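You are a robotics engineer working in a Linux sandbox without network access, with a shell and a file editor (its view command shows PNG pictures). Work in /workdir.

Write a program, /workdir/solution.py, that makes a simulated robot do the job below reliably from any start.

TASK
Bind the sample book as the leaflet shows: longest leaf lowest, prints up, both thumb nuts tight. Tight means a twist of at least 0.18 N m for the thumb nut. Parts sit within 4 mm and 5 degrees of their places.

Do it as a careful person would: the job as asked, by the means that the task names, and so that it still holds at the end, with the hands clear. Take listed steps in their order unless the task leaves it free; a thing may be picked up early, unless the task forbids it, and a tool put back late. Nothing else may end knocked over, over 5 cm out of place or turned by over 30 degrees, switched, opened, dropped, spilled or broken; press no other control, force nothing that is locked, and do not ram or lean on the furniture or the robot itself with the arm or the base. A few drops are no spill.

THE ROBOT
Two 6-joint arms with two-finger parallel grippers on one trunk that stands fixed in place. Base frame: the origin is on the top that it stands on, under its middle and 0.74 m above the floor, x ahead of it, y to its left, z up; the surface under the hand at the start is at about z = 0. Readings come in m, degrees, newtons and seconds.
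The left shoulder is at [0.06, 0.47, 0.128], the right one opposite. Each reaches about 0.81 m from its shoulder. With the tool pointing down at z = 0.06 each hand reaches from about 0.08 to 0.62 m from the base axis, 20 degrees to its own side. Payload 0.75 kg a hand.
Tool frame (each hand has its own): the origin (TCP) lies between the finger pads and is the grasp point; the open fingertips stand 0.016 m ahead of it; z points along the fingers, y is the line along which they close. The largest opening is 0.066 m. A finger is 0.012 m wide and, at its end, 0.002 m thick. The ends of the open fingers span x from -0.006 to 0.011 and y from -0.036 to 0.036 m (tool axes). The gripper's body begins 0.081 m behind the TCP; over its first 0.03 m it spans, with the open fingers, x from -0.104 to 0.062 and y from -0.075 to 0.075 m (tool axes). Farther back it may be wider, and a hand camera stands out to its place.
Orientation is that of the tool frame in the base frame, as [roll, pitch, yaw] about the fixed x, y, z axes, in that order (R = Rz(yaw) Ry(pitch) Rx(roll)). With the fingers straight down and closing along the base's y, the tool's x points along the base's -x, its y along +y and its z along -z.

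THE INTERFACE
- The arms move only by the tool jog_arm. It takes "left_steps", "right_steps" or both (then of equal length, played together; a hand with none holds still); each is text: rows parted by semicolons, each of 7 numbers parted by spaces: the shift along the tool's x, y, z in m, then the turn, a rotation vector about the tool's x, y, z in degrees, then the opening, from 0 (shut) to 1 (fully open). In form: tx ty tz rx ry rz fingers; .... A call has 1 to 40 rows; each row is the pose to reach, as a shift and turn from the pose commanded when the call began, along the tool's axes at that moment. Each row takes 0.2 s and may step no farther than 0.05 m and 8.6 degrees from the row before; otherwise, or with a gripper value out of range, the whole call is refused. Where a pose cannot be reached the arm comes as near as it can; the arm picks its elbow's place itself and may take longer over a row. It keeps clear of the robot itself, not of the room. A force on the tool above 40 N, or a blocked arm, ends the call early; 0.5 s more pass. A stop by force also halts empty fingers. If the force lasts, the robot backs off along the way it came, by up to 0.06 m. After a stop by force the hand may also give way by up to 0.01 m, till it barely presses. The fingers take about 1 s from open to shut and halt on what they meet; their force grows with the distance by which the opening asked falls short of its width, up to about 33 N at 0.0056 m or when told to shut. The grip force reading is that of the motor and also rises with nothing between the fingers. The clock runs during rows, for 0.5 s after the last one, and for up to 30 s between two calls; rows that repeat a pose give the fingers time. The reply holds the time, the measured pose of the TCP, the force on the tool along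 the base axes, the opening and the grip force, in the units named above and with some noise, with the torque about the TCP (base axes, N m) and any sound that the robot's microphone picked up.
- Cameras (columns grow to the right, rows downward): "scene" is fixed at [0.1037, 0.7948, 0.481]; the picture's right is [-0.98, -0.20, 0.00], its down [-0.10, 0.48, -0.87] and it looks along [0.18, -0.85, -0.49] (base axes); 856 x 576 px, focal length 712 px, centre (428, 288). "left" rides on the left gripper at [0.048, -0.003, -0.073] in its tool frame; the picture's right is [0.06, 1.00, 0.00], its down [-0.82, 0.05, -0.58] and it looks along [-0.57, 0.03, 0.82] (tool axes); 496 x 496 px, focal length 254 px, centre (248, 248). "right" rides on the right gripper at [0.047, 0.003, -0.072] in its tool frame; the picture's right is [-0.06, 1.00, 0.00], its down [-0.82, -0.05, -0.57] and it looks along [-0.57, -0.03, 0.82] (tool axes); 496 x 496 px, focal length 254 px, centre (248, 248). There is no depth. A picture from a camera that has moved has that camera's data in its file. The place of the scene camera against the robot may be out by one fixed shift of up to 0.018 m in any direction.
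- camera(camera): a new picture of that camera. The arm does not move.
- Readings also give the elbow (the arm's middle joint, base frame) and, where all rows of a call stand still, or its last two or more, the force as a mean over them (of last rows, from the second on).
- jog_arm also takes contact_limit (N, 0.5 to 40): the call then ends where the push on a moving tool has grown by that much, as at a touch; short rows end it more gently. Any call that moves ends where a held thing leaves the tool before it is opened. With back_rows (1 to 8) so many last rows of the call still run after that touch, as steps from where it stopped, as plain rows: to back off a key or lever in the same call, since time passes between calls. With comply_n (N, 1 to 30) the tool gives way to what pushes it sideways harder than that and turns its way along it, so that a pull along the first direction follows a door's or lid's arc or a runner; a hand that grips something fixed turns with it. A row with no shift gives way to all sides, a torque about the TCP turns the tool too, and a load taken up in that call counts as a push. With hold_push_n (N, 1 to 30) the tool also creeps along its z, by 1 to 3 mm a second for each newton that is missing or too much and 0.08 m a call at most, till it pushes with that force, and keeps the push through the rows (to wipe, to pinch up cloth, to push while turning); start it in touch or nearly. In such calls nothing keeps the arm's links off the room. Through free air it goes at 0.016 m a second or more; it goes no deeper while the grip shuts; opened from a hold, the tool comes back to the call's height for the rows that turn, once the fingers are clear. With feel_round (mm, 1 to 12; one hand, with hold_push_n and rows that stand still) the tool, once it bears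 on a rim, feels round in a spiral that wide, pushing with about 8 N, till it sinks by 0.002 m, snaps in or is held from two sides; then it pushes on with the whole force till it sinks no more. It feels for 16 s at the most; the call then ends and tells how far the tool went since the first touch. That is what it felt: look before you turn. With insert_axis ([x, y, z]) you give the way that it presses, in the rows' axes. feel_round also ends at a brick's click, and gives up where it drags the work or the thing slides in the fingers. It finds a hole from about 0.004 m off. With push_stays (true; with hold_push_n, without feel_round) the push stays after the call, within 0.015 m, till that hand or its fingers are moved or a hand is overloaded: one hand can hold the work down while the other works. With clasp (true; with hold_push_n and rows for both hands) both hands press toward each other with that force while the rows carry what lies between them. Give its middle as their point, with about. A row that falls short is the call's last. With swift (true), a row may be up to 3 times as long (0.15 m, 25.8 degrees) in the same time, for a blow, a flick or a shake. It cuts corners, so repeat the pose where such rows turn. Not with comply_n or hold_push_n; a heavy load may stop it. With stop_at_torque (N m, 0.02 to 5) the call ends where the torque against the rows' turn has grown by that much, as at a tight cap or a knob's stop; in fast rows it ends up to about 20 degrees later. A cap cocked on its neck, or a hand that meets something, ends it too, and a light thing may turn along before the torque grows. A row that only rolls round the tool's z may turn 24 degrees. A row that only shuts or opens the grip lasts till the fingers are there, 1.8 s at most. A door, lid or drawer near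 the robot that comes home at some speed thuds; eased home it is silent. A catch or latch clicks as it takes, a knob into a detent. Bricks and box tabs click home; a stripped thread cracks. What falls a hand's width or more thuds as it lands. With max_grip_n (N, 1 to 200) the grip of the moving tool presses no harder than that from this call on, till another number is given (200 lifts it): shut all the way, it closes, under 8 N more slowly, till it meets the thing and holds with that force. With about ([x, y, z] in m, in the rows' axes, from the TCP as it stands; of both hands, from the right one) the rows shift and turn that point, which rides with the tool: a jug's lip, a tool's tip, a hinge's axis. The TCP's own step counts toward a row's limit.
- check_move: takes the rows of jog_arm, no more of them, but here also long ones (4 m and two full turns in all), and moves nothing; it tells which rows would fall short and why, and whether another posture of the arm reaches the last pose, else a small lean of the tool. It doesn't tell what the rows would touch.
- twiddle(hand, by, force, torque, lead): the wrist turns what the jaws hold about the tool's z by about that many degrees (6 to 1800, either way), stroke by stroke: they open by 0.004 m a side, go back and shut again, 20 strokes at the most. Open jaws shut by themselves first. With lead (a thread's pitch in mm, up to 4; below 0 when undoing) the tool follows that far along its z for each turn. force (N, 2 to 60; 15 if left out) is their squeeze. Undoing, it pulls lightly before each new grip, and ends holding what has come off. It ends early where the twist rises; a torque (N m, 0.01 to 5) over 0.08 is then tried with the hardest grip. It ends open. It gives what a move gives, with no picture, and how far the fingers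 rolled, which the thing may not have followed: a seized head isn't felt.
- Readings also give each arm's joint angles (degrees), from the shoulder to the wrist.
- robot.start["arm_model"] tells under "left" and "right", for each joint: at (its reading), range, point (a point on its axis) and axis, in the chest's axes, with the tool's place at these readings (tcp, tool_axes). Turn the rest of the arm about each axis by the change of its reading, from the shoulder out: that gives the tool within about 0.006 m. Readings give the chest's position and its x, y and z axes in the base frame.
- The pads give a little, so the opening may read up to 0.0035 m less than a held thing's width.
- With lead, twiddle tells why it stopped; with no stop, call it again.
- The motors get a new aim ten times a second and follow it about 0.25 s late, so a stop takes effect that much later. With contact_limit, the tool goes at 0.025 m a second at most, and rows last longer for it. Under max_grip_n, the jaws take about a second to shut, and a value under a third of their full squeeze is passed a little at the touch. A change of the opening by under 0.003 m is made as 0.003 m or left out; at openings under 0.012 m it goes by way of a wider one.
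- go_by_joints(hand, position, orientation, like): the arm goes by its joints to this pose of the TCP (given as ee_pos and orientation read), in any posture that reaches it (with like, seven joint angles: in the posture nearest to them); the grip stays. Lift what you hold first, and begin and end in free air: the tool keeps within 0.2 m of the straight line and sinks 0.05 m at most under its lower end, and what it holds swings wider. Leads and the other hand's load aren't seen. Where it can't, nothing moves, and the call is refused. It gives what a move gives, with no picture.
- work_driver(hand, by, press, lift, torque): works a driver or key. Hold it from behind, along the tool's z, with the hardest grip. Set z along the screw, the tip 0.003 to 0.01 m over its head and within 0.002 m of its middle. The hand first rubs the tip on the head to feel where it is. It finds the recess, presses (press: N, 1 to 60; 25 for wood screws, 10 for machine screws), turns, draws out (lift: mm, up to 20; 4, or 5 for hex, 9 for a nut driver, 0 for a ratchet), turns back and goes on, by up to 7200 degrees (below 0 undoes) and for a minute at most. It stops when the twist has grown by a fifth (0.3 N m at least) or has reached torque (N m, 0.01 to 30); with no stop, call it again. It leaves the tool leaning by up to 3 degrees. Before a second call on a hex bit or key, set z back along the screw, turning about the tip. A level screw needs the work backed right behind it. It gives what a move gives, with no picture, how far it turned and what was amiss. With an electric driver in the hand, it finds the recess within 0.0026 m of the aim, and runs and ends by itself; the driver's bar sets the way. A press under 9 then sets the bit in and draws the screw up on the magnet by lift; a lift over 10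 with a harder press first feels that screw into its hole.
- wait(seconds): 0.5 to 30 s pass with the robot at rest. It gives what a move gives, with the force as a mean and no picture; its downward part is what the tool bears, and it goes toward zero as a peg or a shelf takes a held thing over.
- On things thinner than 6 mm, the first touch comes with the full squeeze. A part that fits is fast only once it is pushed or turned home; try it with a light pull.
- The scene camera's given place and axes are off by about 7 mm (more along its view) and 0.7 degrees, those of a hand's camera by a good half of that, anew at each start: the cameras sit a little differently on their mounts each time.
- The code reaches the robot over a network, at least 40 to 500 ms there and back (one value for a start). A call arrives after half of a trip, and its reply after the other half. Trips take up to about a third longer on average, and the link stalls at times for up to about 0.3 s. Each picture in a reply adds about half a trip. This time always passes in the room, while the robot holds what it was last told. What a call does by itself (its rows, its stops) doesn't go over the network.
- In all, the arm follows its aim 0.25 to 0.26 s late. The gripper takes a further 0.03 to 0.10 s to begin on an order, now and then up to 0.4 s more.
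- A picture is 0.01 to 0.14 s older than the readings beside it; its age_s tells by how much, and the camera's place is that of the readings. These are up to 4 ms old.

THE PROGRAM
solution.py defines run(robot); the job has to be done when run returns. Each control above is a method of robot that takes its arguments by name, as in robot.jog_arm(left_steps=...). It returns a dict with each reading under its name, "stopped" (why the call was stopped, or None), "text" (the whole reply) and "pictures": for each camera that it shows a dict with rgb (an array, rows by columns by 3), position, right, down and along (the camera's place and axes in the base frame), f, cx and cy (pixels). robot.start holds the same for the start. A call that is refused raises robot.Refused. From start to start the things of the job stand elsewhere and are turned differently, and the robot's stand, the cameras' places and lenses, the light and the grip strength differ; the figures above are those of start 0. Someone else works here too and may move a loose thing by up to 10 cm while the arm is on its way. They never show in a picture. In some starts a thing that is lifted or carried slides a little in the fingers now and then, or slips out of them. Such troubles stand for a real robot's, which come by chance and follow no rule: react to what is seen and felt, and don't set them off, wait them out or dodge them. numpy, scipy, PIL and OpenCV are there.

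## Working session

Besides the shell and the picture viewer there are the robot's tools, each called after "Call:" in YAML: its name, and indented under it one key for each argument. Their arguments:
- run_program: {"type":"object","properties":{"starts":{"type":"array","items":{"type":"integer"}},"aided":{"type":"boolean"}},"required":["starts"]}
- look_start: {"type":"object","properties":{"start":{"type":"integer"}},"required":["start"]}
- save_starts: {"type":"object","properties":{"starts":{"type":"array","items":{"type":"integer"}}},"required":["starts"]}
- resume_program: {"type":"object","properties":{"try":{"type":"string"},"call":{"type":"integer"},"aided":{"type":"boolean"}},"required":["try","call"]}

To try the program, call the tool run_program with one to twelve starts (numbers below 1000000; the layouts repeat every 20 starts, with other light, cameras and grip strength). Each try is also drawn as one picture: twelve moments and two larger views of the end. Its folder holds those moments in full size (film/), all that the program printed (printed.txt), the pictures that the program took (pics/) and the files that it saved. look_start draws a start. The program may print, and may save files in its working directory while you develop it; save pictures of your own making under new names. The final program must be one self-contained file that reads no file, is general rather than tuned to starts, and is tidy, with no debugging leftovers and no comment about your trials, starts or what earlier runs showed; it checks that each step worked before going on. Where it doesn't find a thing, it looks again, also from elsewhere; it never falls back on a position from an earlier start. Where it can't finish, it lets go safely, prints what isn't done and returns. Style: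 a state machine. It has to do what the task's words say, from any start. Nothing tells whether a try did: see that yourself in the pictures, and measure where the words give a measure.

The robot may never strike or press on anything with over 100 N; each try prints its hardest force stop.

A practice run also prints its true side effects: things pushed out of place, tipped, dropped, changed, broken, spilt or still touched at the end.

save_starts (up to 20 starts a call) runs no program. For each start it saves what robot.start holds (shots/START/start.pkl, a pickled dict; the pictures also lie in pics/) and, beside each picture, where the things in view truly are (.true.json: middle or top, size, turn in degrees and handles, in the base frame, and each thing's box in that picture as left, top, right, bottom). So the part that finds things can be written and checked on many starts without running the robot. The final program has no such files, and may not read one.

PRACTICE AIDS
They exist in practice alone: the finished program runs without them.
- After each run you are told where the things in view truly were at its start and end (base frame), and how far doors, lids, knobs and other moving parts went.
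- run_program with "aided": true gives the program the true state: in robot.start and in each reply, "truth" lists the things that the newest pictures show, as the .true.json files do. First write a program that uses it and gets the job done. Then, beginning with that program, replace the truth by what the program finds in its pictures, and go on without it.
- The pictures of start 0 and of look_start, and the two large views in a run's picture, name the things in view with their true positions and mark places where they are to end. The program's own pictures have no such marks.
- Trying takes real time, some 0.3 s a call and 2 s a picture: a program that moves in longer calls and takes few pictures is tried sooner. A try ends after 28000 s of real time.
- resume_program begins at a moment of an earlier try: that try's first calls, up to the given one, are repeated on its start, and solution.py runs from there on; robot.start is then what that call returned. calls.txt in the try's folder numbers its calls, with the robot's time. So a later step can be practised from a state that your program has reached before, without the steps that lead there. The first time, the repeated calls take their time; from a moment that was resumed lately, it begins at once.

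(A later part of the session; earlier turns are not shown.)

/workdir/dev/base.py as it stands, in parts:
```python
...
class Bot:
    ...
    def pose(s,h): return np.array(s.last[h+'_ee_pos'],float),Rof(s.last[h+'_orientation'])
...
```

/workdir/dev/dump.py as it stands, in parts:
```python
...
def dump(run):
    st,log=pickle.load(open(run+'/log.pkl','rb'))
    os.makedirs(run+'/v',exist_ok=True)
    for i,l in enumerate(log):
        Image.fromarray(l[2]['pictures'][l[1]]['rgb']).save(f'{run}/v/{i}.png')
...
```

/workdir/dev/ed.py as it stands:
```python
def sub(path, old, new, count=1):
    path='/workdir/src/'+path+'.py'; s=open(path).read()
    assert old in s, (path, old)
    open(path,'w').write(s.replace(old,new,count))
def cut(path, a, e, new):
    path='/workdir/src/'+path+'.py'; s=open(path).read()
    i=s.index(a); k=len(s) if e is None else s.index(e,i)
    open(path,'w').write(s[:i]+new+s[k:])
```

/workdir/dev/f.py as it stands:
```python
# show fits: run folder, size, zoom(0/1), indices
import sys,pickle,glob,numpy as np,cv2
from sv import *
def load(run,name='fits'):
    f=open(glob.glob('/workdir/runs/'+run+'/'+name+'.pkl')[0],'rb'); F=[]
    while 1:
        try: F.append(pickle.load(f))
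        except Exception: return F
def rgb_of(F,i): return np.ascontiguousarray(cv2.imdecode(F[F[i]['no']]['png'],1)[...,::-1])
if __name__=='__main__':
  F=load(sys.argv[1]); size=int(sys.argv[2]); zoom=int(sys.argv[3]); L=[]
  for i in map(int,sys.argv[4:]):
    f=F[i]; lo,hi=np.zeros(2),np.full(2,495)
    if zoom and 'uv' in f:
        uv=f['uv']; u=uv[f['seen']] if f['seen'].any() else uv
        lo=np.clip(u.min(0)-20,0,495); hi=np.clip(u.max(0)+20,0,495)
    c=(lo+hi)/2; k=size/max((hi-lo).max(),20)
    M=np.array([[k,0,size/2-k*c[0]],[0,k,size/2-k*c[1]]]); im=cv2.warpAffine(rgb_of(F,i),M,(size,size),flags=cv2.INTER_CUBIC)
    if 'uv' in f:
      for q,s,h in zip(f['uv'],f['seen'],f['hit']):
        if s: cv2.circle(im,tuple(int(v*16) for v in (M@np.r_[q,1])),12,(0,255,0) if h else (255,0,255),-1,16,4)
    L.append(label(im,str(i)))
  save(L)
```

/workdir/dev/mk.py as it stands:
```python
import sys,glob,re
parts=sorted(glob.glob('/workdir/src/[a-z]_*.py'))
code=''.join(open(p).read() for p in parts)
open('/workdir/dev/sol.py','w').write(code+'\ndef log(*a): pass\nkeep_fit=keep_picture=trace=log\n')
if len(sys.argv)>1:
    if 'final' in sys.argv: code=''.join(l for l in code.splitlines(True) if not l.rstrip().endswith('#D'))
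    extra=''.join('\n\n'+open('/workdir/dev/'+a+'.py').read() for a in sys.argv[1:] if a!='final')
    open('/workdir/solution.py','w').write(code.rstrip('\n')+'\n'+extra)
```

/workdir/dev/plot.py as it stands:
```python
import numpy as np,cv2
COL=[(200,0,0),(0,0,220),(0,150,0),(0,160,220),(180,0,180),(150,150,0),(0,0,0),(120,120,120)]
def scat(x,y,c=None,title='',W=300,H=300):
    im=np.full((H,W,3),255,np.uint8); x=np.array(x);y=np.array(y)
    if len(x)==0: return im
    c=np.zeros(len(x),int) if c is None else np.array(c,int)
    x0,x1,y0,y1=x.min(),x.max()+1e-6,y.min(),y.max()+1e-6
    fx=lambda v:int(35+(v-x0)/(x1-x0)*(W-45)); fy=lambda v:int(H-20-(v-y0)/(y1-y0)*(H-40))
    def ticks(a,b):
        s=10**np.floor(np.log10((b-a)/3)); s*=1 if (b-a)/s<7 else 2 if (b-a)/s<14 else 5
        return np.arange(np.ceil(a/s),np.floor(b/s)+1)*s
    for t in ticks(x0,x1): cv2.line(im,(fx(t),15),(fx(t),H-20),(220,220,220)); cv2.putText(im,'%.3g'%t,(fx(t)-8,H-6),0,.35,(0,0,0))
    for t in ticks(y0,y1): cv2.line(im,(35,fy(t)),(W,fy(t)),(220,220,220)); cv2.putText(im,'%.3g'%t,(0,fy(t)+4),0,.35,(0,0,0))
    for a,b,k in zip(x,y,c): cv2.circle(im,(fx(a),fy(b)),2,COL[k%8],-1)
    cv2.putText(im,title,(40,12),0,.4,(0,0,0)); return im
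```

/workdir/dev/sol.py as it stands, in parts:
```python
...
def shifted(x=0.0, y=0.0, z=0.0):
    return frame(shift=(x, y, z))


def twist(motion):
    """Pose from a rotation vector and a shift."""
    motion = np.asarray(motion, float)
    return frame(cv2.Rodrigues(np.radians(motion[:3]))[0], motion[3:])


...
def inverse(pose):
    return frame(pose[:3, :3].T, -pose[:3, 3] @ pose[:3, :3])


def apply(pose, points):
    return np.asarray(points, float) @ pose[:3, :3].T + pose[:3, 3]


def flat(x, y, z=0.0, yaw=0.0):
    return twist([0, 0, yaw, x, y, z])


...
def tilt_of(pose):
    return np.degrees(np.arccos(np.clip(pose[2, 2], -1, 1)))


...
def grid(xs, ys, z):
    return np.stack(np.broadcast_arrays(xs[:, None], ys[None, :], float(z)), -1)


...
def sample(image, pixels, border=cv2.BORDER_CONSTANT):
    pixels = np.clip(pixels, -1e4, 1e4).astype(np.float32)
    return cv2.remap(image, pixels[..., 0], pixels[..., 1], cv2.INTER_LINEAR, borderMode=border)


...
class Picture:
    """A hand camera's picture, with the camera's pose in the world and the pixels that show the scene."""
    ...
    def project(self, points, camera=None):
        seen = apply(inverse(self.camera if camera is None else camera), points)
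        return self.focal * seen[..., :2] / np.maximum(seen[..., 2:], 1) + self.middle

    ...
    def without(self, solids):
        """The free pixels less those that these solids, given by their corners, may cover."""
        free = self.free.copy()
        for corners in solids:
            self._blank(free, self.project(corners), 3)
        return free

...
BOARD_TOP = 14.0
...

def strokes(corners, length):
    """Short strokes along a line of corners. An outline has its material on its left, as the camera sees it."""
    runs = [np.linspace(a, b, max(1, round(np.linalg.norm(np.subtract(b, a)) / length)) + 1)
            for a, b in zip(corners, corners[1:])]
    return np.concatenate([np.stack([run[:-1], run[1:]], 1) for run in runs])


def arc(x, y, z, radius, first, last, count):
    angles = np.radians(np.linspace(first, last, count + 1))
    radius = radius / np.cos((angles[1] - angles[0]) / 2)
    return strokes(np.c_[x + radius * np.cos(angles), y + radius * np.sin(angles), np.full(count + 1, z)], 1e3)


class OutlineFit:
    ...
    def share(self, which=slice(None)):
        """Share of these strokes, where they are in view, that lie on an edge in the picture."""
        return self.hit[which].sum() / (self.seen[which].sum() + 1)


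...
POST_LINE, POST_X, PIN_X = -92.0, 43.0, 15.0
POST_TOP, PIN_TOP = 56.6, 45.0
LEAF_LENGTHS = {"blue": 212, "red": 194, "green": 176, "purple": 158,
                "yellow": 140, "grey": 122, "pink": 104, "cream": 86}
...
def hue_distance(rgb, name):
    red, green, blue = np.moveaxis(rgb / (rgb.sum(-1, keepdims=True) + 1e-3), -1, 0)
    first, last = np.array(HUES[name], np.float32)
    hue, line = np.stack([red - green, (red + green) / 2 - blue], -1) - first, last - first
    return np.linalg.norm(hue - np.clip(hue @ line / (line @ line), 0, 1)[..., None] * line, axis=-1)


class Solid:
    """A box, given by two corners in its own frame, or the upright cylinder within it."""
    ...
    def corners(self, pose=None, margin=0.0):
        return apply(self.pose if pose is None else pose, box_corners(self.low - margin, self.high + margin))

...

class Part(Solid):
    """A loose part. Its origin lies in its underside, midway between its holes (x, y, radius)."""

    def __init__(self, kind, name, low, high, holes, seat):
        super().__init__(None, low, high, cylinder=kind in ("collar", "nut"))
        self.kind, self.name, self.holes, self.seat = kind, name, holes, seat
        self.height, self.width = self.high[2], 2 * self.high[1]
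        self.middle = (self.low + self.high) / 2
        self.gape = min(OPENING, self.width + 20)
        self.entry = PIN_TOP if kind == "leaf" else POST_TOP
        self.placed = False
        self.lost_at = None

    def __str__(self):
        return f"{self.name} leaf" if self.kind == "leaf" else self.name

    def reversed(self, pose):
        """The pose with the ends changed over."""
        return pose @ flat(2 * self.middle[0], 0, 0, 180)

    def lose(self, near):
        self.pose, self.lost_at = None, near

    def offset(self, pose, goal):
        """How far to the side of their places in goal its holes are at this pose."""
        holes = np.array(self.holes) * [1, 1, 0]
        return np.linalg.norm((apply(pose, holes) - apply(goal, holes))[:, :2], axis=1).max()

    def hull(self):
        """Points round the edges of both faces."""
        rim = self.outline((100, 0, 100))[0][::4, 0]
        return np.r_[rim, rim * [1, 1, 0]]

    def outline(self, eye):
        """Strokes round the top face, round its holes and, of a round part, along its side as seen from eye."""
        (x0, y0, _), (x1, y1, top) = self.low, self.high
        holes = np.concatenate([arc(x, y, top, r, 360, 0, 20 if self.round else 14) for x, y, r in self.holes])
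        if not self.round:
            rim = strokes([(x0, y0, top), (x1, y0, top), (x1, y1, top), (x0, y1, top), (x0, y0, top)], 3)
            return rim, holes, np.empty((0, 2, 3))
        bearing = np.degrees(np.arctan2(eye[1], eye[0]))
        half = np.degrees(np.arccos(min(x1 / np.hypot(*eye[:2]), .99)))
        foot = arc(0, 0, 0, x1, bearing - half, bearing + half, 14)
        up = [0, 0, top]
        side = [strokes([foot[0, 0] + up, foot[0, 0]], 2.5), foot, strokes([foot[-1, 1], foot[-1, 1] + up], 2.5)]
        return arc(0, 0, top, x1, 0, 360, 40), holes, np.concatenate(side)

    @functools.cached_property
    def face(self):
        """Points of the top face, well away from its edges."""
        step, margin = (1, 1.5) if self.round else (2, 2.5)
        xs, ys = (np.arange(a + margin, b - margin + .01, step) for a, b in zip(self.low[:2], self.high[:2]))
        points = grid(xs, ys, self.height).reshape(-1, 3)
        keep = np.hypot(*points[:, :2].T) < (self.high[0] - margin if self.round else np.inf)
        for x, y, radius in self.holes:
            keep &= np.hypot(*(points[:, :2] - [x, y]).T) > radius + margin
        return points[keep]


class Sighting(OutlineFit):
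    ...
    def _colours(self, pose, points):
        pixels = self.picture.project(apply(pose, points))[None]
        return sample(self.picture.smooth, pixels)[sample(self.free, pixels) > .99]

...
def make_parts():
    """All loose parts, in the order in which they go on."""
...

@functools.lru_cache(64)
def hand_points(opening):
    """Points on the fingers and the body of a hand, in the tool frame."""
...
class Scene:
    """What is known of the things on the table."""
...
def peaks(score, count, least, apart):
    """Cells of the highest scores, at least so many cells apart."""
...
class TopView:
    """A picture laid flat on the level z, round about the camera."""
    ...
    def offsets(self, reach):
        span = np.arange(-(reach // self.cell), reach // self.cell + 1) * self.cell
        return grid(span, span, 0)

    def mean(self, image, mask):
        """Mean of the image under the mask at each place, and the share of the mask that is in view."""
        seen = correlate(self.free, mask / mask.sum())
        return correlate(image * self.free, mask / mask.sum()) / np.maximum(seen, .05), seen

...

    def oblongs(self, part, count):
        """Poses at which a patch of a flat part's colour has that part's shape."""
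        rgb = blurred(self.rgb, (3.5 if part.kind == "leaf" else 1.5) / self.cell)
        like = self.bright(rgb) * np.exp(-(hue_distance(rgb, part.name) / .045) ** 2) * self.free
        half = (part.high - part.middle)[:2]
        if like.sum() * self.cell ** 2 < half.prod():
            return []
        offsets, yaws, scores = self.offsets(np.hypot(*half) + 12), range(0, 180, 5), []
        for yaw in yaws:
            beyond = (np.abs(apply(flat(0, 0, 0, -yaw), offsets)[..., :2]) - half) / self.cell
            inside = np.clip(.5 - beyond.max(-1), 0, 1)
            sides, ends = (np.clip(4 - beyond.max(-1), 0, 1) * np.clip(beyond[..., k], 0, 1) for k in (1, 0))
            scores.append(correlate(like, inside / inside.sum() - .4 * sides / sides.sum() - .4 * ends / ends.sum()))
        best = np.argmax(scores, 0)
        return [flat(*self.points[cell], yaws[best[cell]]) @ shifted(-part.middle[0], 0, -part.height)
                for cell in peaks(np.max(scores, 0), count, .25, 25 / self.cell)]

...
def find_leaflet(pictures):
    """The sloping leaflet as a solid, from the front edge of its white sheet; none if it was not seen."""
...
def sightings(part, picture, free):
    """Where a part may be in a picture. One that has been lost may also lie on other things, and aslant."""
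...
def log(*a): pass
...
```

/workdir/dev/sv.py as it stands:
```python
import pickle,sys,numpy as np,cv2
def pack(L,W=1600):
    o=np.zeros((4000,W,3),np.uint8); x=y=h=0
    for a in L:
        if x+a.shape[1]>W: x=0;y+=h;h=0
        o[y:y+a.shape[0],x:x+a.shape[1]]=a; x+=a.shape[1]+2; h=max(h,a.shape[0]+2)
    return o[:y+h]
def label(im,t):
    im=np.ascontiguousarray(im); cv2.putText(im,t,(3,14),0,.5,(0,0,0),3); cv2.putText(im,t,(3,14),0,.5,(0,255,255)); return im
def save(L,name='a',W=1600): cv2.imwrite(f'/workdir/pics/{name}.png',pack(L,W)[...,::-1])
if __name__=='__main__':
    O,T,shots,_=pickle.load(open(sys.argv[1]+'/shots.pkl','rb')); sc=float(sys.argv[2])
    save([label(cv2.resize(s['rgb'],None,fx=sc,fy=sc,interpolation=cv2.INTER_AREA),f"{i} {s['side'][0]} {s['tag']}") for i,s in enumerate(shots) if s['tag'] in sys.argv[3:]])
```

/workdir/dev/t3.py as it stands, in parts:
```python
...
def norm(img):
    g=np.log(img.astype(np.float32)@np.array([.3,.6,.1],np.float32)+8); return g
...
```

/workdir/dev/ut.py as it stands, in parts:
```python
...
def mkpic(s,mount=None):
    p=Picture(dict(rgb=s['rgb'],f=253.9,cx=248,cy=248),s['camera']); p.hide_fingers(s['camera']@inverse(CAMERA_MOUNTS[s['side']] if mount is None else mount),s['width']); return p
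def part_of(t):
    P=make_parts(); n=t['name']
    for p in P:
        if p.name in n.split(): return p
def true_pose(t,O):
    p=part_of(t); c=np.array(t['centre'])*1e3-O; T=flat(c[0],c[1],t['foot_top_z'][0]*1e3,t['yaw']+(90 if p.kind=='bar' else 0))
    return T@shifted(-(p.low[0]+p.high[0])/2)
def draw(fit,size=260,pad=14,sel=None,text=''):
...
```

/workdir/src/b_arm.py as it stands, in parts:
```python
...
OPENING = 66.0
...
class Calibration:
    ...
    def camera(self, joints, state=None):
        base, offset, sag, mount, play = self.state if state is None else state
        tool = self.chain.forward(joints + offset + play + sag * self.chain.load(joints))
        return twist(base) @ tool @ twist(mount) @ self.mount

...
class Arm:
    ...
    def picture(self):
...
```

```bash
cd /workdir/dev; export OMP_NUM_THREADS=1 OPENBLAS_NUM_THREADS=1; cat > s1.py <<'E'
# survey data sets: list of (name, pictures, truth poses by leaf name or None)
from ut import *
from f import load,rgb_of
def pic_of(F,i):
    f=F[i]; p=Picture(dict(rgb=rgb_of(F,i),f=f['focal'],cx=248,cy=248),f['camera']); p.free=np.unpackbits(F[f['no']]['free'])[:496*496].reshape(496,496).astype(np.float32); return p
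def sets():
    for d in pickle.load(open('data1.pkl','rb')):
        yield d['name'],[mkpic(s) for s in d['shots'] if s['tag'] in('first','survey')],[(part_of(t).name,true_pose(t,d['O'])) for t in d['T'] if part_of(t) is not None]
    for r in sorted(glob.glob('/workdir/runs/01[78]_*')):
        r=r.split('/')[-1]; F=load(r); S=load(r,'states'); n=next(i for i,f in enumerate(F) if 'uv' in f)
        P=next(s for _,s in S if s['state']=='choose')['parts']; T=[(p['name'],p['pose']) for p in P if p['pose'] is not None]
        if r=='018_start52': T=[(n_,p if n_!='pink' else None) for n_,p in T]
        yield r,[pic_of(F,i) for i in range(n)],T
E
cat > s2.py <<'E'
from s1 import *
out=[]
for k,(name,pics,T) in enumerate(sets()):
    if k%2!=int(sys.argv[1]): continue
    leaflet=find_leaflet(pics); P=[p for p in make_parts() if p.kind=='leaf']
    for i,pic in enumerate(pics[:12]):
        free=pic.without([s.corners() for s in leaflet])
        for part in P:
            for s in sightings(part,pic,free):
                if s.worth<.15: continue
                t=dict(T).get(part.name); ok=None if t is None else part.offset(s.pose,t)<12
                rim=part.outline((0,0,100))[0]; x=rim.mean(1)[:,0]; n=len(rim)
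                far=np.nonzero(x<part.low[0]+.1)[0]; tail=np.nonzero((x<part.low[0]+15)&(x>part.low[0]+.1))[0]; near=np.nonzero(x>13.9)[0]
                fx=part.face[:,0]; cols=[s._colours(s.pose,part.face[m]) for m in(fx<part.low[0]+15,(fx>part.low[0]+20)&(fx<part.low[0]+60))]
                cols=[c.mean(0) if len(c)>20 else np.full(3,np.nan) for c in cols]
                out.append(dict(set=name,i=i,name=part.name,ok=ok,worth=s.worth,rim=s.rim,view=s.in_view,ends=s.ends,hue=s.hue,pierced=s.pierced,bore=s.bore,far=s.share(far),tail=s.share(tail),near=s.share(near),cols=cols,pose=s.pose))
pickle.dump(out,open('s2_%s.pkl'%sys.argv[1],'wb'))
E
(timeout 570 python3 s2.py 0 & timeout 570 python3 s2.py 1; wait); ls -la s2_*
```

```text
-rw-r--r-- 1 agent agent 189590 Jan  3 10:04 s2_0.pkl
-rw-r--r-- 1 agent agent 149953 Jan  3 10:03 s2_1.pkl
```

```bash
cd /workdir/dev; export OMP_NUM_THREADS=1 OPENBLAS_NUM_THREADS=1; cat > s3.py <<'E'
from ut import *
from plot import scat
D=pickle.load(open('s2_0.pkl','rb'))+pickle.load(open('s2_1.pkl','rb'))
for d in D:
    a,b=d['cols']; ch=np.log((a+20)/(b+20)); d['dl']=abs(ch.mean()); d['dc']=np.ptp(ch)
    if d['ok'] is None: d['ok']=d['pose'][1,3]<0
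print(len(D),sum(d['ok'] for d in D))
for d in sorted([d for d in D if not d['ok']],key=lambda d:-d['worth'])[:22]:
    print(d['set'][-7:],d['i'],d['name'],*['%s %.2f'%(k,d[k]) for k in('worth','rim','view','ends','hue','pierced','bore','far','tail','near','dl','dc')])
L=[]; D=[d for d in D if d['worth']>.3 and np.isfinite(d['dl'])]
for k in('far','tail','near','dl','dc','ends'): L.append(scat([d['worth'] for d in D],[d[k] for d in D],[d['ok'] for d in D],k,520,400))
save(L)
E
python3 s3.py
```

```text
739 560
start52 0 pink worth 0.76 rim 0.84 view 1.00 ends 0.99 hue 0.82 pierced 1.00 bore 0.86 far 0.53 tail 0.18 near 0.95 dl 0.27 dc 0.45
21 1 pink worth 0.61 rim 0.87 view 1.00 ends 0.75 hue 0.65 pierced 1.00 bore 0.90 far 0.53 tail 0.45 near 0.95 dl 0.23 dc 0.26
start41 5 red worth 0.59 rim 0.77 view 0.82 ends 1.00 hue 0.85 pierced 1.00 bore 0.47 far 0.26 tail 0.91 near 0.38 dl 0.05 dc 0.08
31 4 yellow worth 0.58 rim 0.82 view 1.00 ends 1.00 hue 0.84 pierced 0.58 bore 0.45 far 0.68 tail 0.73 near 0.95 dl 0.02 dc 0.01
start41 2 pink worth 0.57 rim 0.88 view 0.98 ends 1.00 hue 0.44 pierced 1.00 bore 0.59 far 0.68 tail 0.36 near 0.94 dl 0.35 dc 0.30
start47 6 cream worth 0.57 rim 0.96 view 0.84 ends 0.50 hue 0.98 pierced 1.00 bore 0.97 far 0.00 tail 0.88 near 0.95 dl 0.00 dc 0.00
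start52 0 grey worth 0.55 rim 0.72 view 1.00 ends 1.00 hue 0.99 pierced 0.59 bore 0.48 far 0.47 tail 0.18 near 0.47 dl 0.27 dc 0.46
t2 7 cream worth 0.55 rim 0.97 view 0.81 ends 0.50 hue 0.96 pierced 1.00 bore 0.76 far 0.00 tail 0.83 near 0.95 dl 0.00 dc 0.00
23 8 cream worth 0.54 rim 0.97 view 0.79 ends 0.50 hue 1.00 pierced 1.00 bore 0.86 far 0.00 tail 0.83 near 0.95 dl 0.00 dc 0.01
start52 7 grey worth 0.53 rim 0.97 view 0.79 ends 0.50 hue 0.99 pierced 1.00 bore 0.79 far 0.00 tail 0.00 near 0.95 dl nan dc nan
start50 4 cream worth 0.53 rim 0.96 view 0.79 ends 0.50 hue 1.00 pierced 1.00 bore 0.83 far 0.00 tail 0.83 near 0.95 dl 0.06 dc 0.03
start52 9 pink worth 0.53 rim 0.84 view 1.00 ends 0.53 hue 0.95 pierced 0.78 bore 0.69 far 0.63 tail 0.18 near 0.95 dl 0.15 dc 0.19
30 5 pink worth 0.50 rim 0.96 view 0.81 ends 0.50 hue 0.84 pierced 1.00 bore 0.41 far 0.00 tail 0.00 near 0.95 dl 0.90 dc 0.24
21 5 grey worth 0.50 rim 0.75 view 1.00 ends 1.00 hue 1.00 pierced 0.45 bore 0.21 far 0.47 tail 0.36 near 0.42 dl 0.22 dc 0.40
start41 2 grey worth 0.50 rim 0.83 view 0.93 ends 1.00 hue 0.92 pierced 0.45 bore 0.34 far 0.79 tail 0.45 near 0.47 dl 0.32 dc 0.27
21 5 pink worth 0.49 rim 0.75 view 1.00 ends 0.52 hue 0.84 pierced 1.00 bore 0.86 far 0.00 tail 0.18 near 0.95 dl 0.33 dc 0.44
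30 5 grey worth 0.49 rim 0.94 view 0.74 ends 0.50 hue 1.00 pierced 1.00 bore 0.83 far 0.00 tail 0.00 near 0.95 dl nan dc nan
start47 7 cream worth 0.49 rim 0.99 view 0.80 ends 0.50 hue 0.76 pierced 1.00 bore 0.97 far 0.50 tail 0.83 near 0.95 dl 0.01 dc 0.02
21 6 grey worth 0.47 rim 0.93 view 0.84 ends 0.50 hue 0.75 pierced 1.00 bore 0.93 far 0.00 tail 0.00 near 0.95 dl 0.26 dc 0.47
33 1 pink worth 0.46 rim 0.90 view 1.00 ends 1.00 hue 0.87 pierced 0.31 bore 0.34 far 0.95 tail 0.91 near 0.63 dl 0.00 dc 0.01
start49 2 grey worth 0.46 rim 0.88 view 0.79 ends 0.50 hue 0.88 pierced 1.00 bore 0.97 far 0.00 tail 0.00 near 0.95 dl nan dc nan
33 5 pink worth 0.46 rim 0.97 view 0.69 ends 0.50 hue 0.92 pierced 1.00 bore 0.97 far 0.00 tail 0.00 near 0.89 dl nan dc nan
```

View /workdir/pics/a.png

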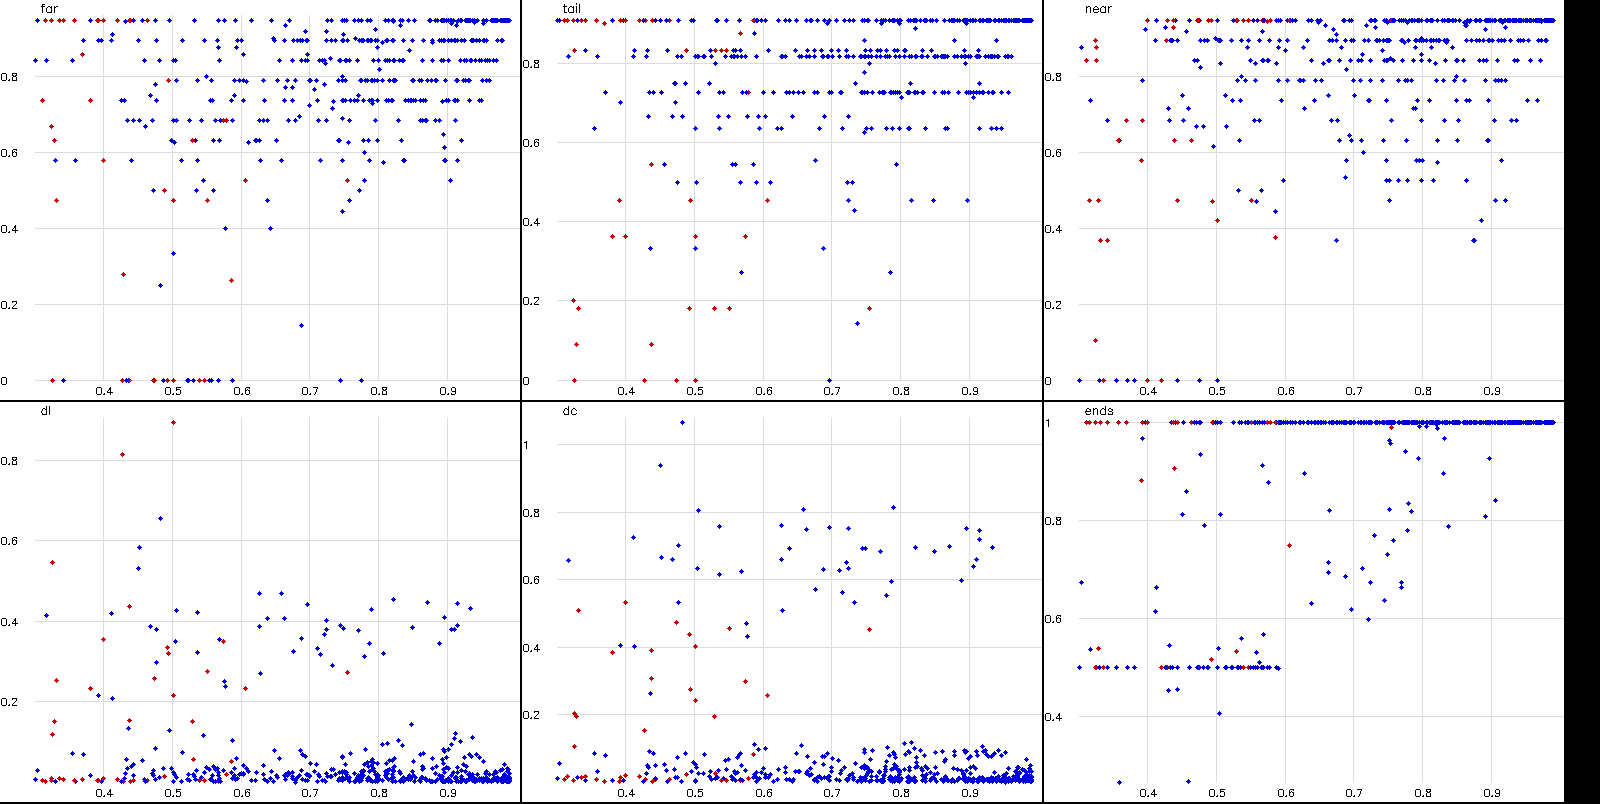

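```bash
cd /workdir/dev; export OMP_NUM_THREADS=1 OPENBLAS_NUM_THREADS=1; cp -r ../src /workdir/dev/src018; python3 - <<'E'
from ed import *
cut('e_scene','class Part(Solid):','@functools.lru_cache(64)\ndef hand_points','''class Part(Solid):
    """A loose part. Its origin lies in its underside, midway between its holes (x, y, radius)."""

    def __init__(self, kind, name, low, high, holes, seat):
        super().__init__(None, low, high, cylinder=kind in ("collar", "nut"))
        self.kind, self.name, self.holes, self.seat = kind, name, holes, seat
        self.height, self.width = self.high[2], 2 * self.high[1]
        self.middle = (self.low + self.high) / 2
        self.gape = min(OPENING, self.width + 20)
        self.entry = PIN_TOP if kind == "leaf" else POST_TOP
        self.placed = False
        self.lost_at = None

    def __str__(self):
        return f"{self.name} leaf" if self.kind == "leaf" else self.name

    def reversed(self, pose):
        """The pose with the ends changed over."""
        return pose @ flat(2 * self.middle[0], 0, 0, 180)

    def alike(self, pose):
        """The poses that look the same from above as this one."""
        step = 360 if self.kind == "leaf" or on_its_side(pose) else 15 if self.round else 180
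        return [pose @ flat(0, 0, 0, spin) for spin in range(0, 360, step)]

    def lose(self, near):
        self.pose, self.lost_at = None, near

    def offset(self, pose, goal):
        """How far to the side of their places in goal its holes are at this pose."""
        holes = np.array(self.holes) * [1, 1, 0]
        return np.linalg.norm((apply(pose, holes) - apply(goal, holes))[:, :2], axis=1).max()

    def hull(self):
        """Points round the edges of both faces."""
        rim = self.outline((100, 0, 100))[0][::4, 0]
        return np.r_[rim, rim * [1, 1, 0]]

    def outline(self, eye):
        """Strokes round the face, round its holes and along what else is seen from eye."""
        (x0, y0, _), (x1, y1, top) = self.low, self.high
        rim = strokes([(x0, y0, top), (x1, y0, top), (x1, y1, top), (x0, y1, top), (x0, y0, top)], 3)
        return rim, np.concatenate([arc(x, y, top, r, 360, 0, 14) for x, y, r in self.holes]), NO_STROKES

    def face(self, eye):
        """Points of the face that is turned to the eye, well away from its edges."""
        xs, ys = (np.arange(a + 2.5, b - 2.49, 2) for a, b in zip(self.low[:2], self.high[:2]))
        points = grid(xs, ys, self.height).reshape(-1, 3)
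        return points[np.all([np.hypot(*(points[:, :2] - [x, y]).T) > r + 2.5 for x, y, r in self.holes], 0)]


def on_its_side(pose):
    return abs(tilt_of(pose) - 90) < 40


def drum_outline(radius, low, high, eye):
    """Strokes round the nearer end of a cylinder about the z axis, and along its side, as seen from eye."""
    if eye[2] < (low + high) / 2:
        return [part[:, ::-1] * [1, 1, -1] for part in drum_outline(radius, -high, -low, np.multiply(eye, [1, 1, -1]))]
    bearing = np.degrees(np.arctan2(eye[1], eye[0]))
    half = np.degrees(np.arccos(min(radius / np.hypot(*eye[:2]), .99)))
    foot, up = arc(0, 0, low, radius, bearing - half, bearing + half, round(1.4 * radius)), [0, 0, high - low]
    side = [strokes([foot[0, 0] + up, foot[0, 0]], 2), foot, strokes([foot[-1, 1], foot[-1, 1] + up], 2)]
    end = arc(0, 0, high, radius, 0, 360, round(3.4 * radius)) if eye[2] > high else foot[:, ::-1] + up
    return end, np.concatenate(side)


class RoundPart(Part):
    """A ring, which may stand on a narrower hub."""

    HUB_RADIUS = 7.0

    def __init__(self, kind, radius, height, hub, bore, seat):
        super().__init__(kind, kind, (-radius, -radius, 0), (radius, radius, height), [(0, 0, bore)], seat)
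        self.radius, self.hub, self.bore = radius, hub, bore

    def hull(self):
        levels = ((self.height, self.radius), (self.hub, self.radius), (0, self.HUB_RADIUS))
        return np.concatenate([arc(0, 0, z, radius, 0, 360, 12)[:, 0] for z, radius in levels])

    def outline(self, eye):
        rim, side = drum_outline(self.radius, self.hub, self.height, eye)
        hole = arc(0, 0, self.height, self.bore, 360, 0, 20) if eye[2] > 0 else arc(0, 0, 0, self.bore, 0, 360, 20)
        if abs(eye[2]) < .5 * np.hypot(*eye[:2]):
            hole = NO_STROKES
        if self.hub:
            hub = np.concatenate(drum_outline(self.HUB_RADIUS, 0, self.hub, eye))
            points = hub.mean(1)
            passing = points + (eye - points) * ((self.hub - points[:, 2:]) / (eye[2] - points[:, 2:] + 1e-6))
            side = np.concatenate([side, hub[(eye[2] < self.hub) | (np.hypot(*passing[:, :2].T) > self.radius + 1)]])
        return rim, hole, side

    def face(self, eye):
        if abs(eye[2]) < np.hypot(*eye[:2]):
            bearing = np.degrees(np.arctan2(eye[1], eye[0]))
            rings = [(z, self.radius, bearing - 65, bearing + 65) for z in np.arange(self.hub + 1, self.height - .9)]
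        else:
            z = self.height if eye[2] > 0 else self.hub
            rings = [(z, radius, 0, 360) for radius in np.arange(self.bore + 1.5, self.radius - 1.4, .7)]
        return np.concatenate([arc(0, 0, *ring, 36)[:, 0] for ring in rings])


class Sighting(OutlineFit):
    """A part fitted to a picture, with measures (0 to 1) of how well it fits."""

    def __init__(self, part, picture, pose, spread, free=None):
        eye = apply(inverse(pose), picture.camera[:3, 3])
        rim, holes, side = part.outline(eye)
        self.part, self.face = part, part.face(eye)
        if on_its_side(pose):
            spread = np.multiply(spread[2::-1] + spread[:2:-1], [3, 1, 1, 1, 1, 1])
        spread = np.multiply(spread, [1, 1, .01 if part.round else 1, 1, 1, 1])
        super().__init__(picture, picture.free if free is None else free, np.concatenate([rim, holes, side]),
                         self.face, pose, spread)
        colours = self._colours(self.pose, self.face)
        self.hue = float(np.exp(-(hue_distance(colours.mean(0), part.name) / .04) ** 2)) if len(colours) else 0.0
        self.in_view = self.seen[:len(rim) + len(holes)].mean()
        if on_its_side(pose):
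            self.fit = self.share()
            self.worth = self.fit * self.in_view * np.sqrt(self.hue)
            self.rim = self.bore = self.pierced = self.ends = self.contrast  #D
            return
        self.rim, self.bore = self.share(slice(len(rim))), self.share(slice(len(rim), len(rim) + len(holes)))
        self.ends = 1.0 if part.round else self._length_fits()
        self.pierced = self.pierced_at(self.pose)
        self.fit = min(self.rim, self.bore if part.round else max(self.bore, .8 * self.pierced))
        self.worth = self.rim * self.in_view * np.sqrt(self.ends * self.hue * self.pierced)

    def _colours(self, pose, points):
        pixels = self.picture.project(apply(pose, points))[None]
        return sample(self.picture.smooth, pixels)[sample(self.free, pixels) > .99]

    def _length_fits(self):
        """Whether the long edges run on to the far end, and the colour changes at both ends."""
        tail = np.abs(self.outline.mean(1)[:, 0] - self.part.low[0] - 8) < 7.5
        steps = self._step_at(self.part.low[0], -1), self._step_at(self.part.high[0], 1)
        return min(*steps, max(.3, self.share(tail) / .65))

    def _step_at(self, x, outward):
        """How plainly the colour changes across an end."""
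        across = np.arange(self.part.low[1] + 2, self.part.high[1] - 1)
        inside, outside = (self._colours(self.pose, grid(x + outward * depths, across, self.part.height).reshape(-1, 3))
                           for depths in (np.arange(-6, -1), np.arange(2, 6)))
        if min(len(inside), len(outside)) < 30:
            return .5
        inside, outside = inside.mean(0) + 20, outside.mean(0) + 20
        change = np.log(inside / outside)
        return float(min(1, max(abs(change.mean()) / .5, np.ptp(change) / .22)) ** 2)

    def pierced_at(self, pose):
        """How foreign to the face the colours are that show where its holes would be at this pose."""
        own = self._colours(pose, self.face[np.abs(self.face[:, 0]) < 55])
        span, level = np.array([-1.5, 0, 1.5]), self.part.height if pose[2, 2] > 0 else 0
        strangeness = []
        for x, y, _ in self.part.holes:
            inside = self._colours(pose, grid(x + span, y + span, level).reshape(-1, 3))
            if len(inside) and len(own) > 10:
                nearest = np.sort(np.linalg.norm(inside[:, None] - own, axis=2), 1)[:, 5]
                strangeness.append(min(1, 5 * np.mean(nearest / (inside.mean(1) + 60))))
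        return float(np.mean(strangeness)) if strangeness else 0.0


def make_parts():
    """All loose parts, in the order in which they go on."""
    pins = [(0, y, 3.3) for y in (-PIN_X, PIN_X)]
    bar_holes = [(-POST_X, 0, 4.8), (-PIN_X, 0, 3.8), (PIN_X, 0, 3.8), (POST_X, 0, 4.8)]

    def seat(x, z, yaw=0):
        return flat(x, POST_LINE, BOARD_TOP + z, yaw)

    return [*(Part("leaf", colour, (14 - length, -27, 0), (14, 27, 3), pins, seat(0, 3 * k, -90))
              for k, (colour, length) in enumerate(LEAF_LENGTHS.items())),
            *(RoundPart("collar", 10, 25, 0, 4.45, seat(x, 0)) for x in (POST_X, -POST_X)),
            Part("bar", "bar", (-56, -12, 0), (56, 12, 10), bar_holes, seat(0, 25)),
            *(RoundPart("nut", 13.85, 14, 4, 4.1, seat(x, 35)) for x in (POST_X, -POST_X))]


''')
sub('d_outline','''

def strokes(corners''','''
NO_STROKES = np.empty((0, 2, 3))


def strokes(corners''')
sub('f_find','''    def oblongs(self''','''    def lumps(self, count):
        """Places where something as large as a round part stands out from even surroundings."""
        radius = np.linalg.norm(self.offsets(26), axis=-1)
        means, scatters = [], []
        for mask in (radius < 9, np.abs(radius - 22) < 3):
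            planes = np.log(np.moveaxis(self.rgb, -1, 0) + 20)
            means.append(np.array([self.mean(plane, mask)[0] for plane in planes]))
            squares, seen = self.mean((planes ** 2).sum(0), mask)
            scatters.append(np.maximum(squares - (means[-1] ** 2).sum(0), 0))
        score = np.sqrt(scatters[0] + ((means[0] - means[1]) ** 2).sum(0)) - 1.3 * np.sqrt(scatters[1])
        return [self.points[cell] for cell in peaks(score * (seen > .6) * self.free, count, .2, 20 / self.cell)]

    def oblongs(self''')
E
python3 mk.py; cat > s4.py <<'E'
from s1 import *
F=load('018_start49'); nut=make_parts()[-1]; L=[]
sc=Scene(); S=load('018_start49','states')[-1][1]
known=[Solid(*a) for a in S['leaflet']]+sc.posts+[Solid(p['pose'],p['low'],p['high']) for p in S['parts'][8:] if p['pose'] is not None and p is not S['parts'][11]]
for i in (158,159,161,165,168,171,172,177,181,183,242,244,245,246):
    pic=pic_of(F,i); free=pic.without([s.corners() for s in known]); t0=time.time()
    lum=TopView(pic,free,nut.radius,1.5).lumps(4); t1=time.time(); out=[]
    for c in lum:
        fits=[Sighting(nut,pic,flat(*c,yaw)@twist([0,90,0,0,0,0])@shifted(z=-8),(1,1,5,2.5,2.5,1.5),free) for yaw in range(0,360,45)]
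        b=max(fits,key=lambda s:s.worth); b=Sighting(nut,pic,b.pose,(1,1,2,1,1,1),free)
        out.append('%s w%.2f f%.2f c%.2f h%.2f y%.0f'%(c[:2].round(),b.worth,b.fit,b.contrast,b.hue,np.degrees(np.arctan2(b.pose[1,2],b.pose[0,2]))))
        if np.hypot(c[0]-137,c[1])<20: L.append(draw(b,225,6,text=str(i))); out[-1]+=' %s'%[round(float(s.worth),2) for s in fits]
    print(i,'%.1f %.1f'%(t1-t0,time.time()-t1),*out,sep=' | ')
save(L)
E
python3 s4.py
```

```text
158 | 0.1 1.6 | [ -70. -366.] w0.24 f0.30 c0.09 h0.91 y44 | [137.  -4.] w0.72 f0.74 c0.13 h0.95 y-152 [0.69, 0.71, 0.49, 0.42, 0.82, 0.7, 0.46, 0.4] | [  19. -126.] w0.57 f0.59 c0.23 h0.93 y90 | [-47. -55.] w0.39 f0.44 c0.20 h0.79 y-92
159 | 0.1 1.6 | [141.  -5.] w0.80 f0.83 c0.26 h0.93 y28 [0.81, 0.82, 0.38, 0.35, 0.79, 0.8, 0.46, 0.39] | [ 58. -97.] w0.43 f0.62 c0.14 h0.49 y-57 | [ -27. -259.] w0.22 f0.23 c0.01 h0.95 y157 | [ -24. -127.] w0.50 f0.51 c0.39 h0.98 y89
161 | 0.2 1.6 | [137.  -0.] w0.51 f0.81 c0.46 h0.91 y27 [0.38, 0.57, 0.23, 0.24, 0.5, 0.38, 0.23, 0.24] | [ 57. -93.] w0.00 f0.00 c0.00 h0.09 y-3 | [-45. -69.] w0.43 f0.56 c-0.08 h0.90 y-160 | [-7. 78.] w0.24 f0.45 c0.24 h0.28 y-34
165 | 0.2 1.6 | [141.  -0.] w0.89 f0.89 c0.23 h0.99 y28 [0.75, 0.85, 0.46, 0.54, 0.61, 0.65, 0.26, 0.49] | [23. 36.] w0.23 f0.48 c0.22 h0.22 y14 | [ 26. -44.] w0.25 f0.46 c-0.12 h0.36 y-159 | [-9. 75.] w0.44 f0.47 c0.09 h0.90 y-167
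168 | 0.2 1.6 | [-35. 521.] w0.23 f0.31 c0.03 h0.54 y2 | [ 68. 107.] w0.28 f0.37 c0.24 h0.84 y42 | [134. 419.] w0.75 f0.76 c0.12 h0.98 y-1 | [-26. 398.] w0.25 f0.26 c-0.01 h0.95 y14
171 | 0.2 1.7 | [142.  -2.] w0.71 f0.76 c0.17 h0.87 y27 [0.64, 0.63, 0.39, 0.57, 0.59, 0.52, 0.41, 0.51] | [-27. 240.] w0.20 f0.26 c0.01 h0.99 y-0 | [132. 180.] w0.58 f0.60 c0.09 h0.94 y1 | [-26. 369.] w0.23 f0.24 c0.05 h0.91 y176
172 | 0.2 1.6 | [137.  -4.] w0.86 f0.86 c0.39 h1.00 y29 [0.84, 0.87, 0.61, 0.59, 0.78, 0.73, 0.42, 0.52] | [ 128. -169.] w0.41 f0.44 c0.58 h0.87 y89 | [-4. 80.] w0.36 f0.39 c0.32 h0.83 y-43 | [ -24. -125.] w0.48 f0.48 c0.43 h0.99 y91
177 | 0.2 1.6 | [139.  -2.] w0.80 f0.82 c0.29 h0.96 y28 [0.55, 0.76, 0.36, 0.27, 0.74, 0.49, 0.41, 0.4] | [  59. -100.] w0.30 f0.49 c0.24 h0.46 y-20 | [ -55. -166.] w0.25 f0.46 c0.36 h0.77 y-98 | [ 25. -55.] w0.25 f0.50 c0.04 h0.24 y101
181 | 0.2 1.6 | [137.  -1.] w0.55 f0.55 c0.28 h0.99 y-2 [0.56, 0.44, 0.5, 0.3, 0.49, 0.44, 0.38, 0.37] | [-214.   61.] w0.27 f0.36 c0.15 h0.55 y-60 | [-8. 82.] w0.26 f0.56 c0.24 h0.22 y-28 | [ -25. -338.] w0.22 f0.30 c0.04 h0.89 y180
183 | 0.2 1.6 | [138.   0.] w0.71 f0.71 c0.62 h1.00 y-149 [0.42, 0.63, 0.22, 0.25, 0.44, 0.7, 0.38, 0.53] | [ -30. -202.] w0.22 f0.22 c0.09 h0.99 y48 | [141. -19.] w0.46 f0.50 c0.20 h0.85 y36 [0.37, 0.48, 0.36, 0.32, 0.48, 0.44, 0.39, 0.39] | [ -36. -432.] w0.23 f0.28 c0.11 h0.71 y81
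242 | 0.1 1.7 | [140.  -0.] w0.52 f0.69 c0.24 h0.98 y27 [0.51, 0.31, 0.42, 0.24, 0.49, 0.29, 0.37, 0.44] | [ 26. -35.] w0.32 f0.54 c0.05 h0.36 y55 | [26. 39.] w0.40 f0.56 c0.07 h0.51 y37 | [139. -20.] w0.48 f0.49 c0.13 h0.96 y6 [0.41, 0.35, 0.34, 0.34, 0.39, 0.2, 0.13, 0.27]
244 | 0.1 1.6 | [138.  -2.] w0.71 f0.71 c0.31 h0.99 y28 [0.33, 0.68, 0.52, 0.2, 0.53, 0.64, 0.41, 0.28] | [ 24. -57.] w0.18 f0.38 c-0.08 h0.32 y-164 | [24.  4.] w0.31 f0.52 c0.05 h0.36 y-170 | [21. 46.] w0.43 f0.46 c0.11 h0.86 y167
245 | 0.1 1.6 | [137.   0.] w0.78 f0.78 c0.27 h0.99 y27 [0.79, 0.79, 0.37, 0.43, 0.74, 0.77, 0.46, 0.31] | [-47. -69.] w0.41 f0.53 c-0.06 h0.89 y-169 | [-1. 30.] w0.35 f0.59 c0.08 h0.36 y-48 | [ 68. -66.] w0.33 f0.42 c0.36 h0.83 y-4
246 | 0.1 1.6 | [140.  -3.] w0.76 f0.76 c0.39 h1.00 y-152 [0.73, 0.76, 0.42, 0.18, 0.76, 0.77, 0.36, 0.25] | [21. 15.] w0.45 f0.48 c0.15 h0.99 y-21 | [-9. 83.] w0.32 f0.39 c0.23 h0.67 y-176 | [ -28. -345.] w0.20 f0.20 c0.00 h0.96 y-173
```

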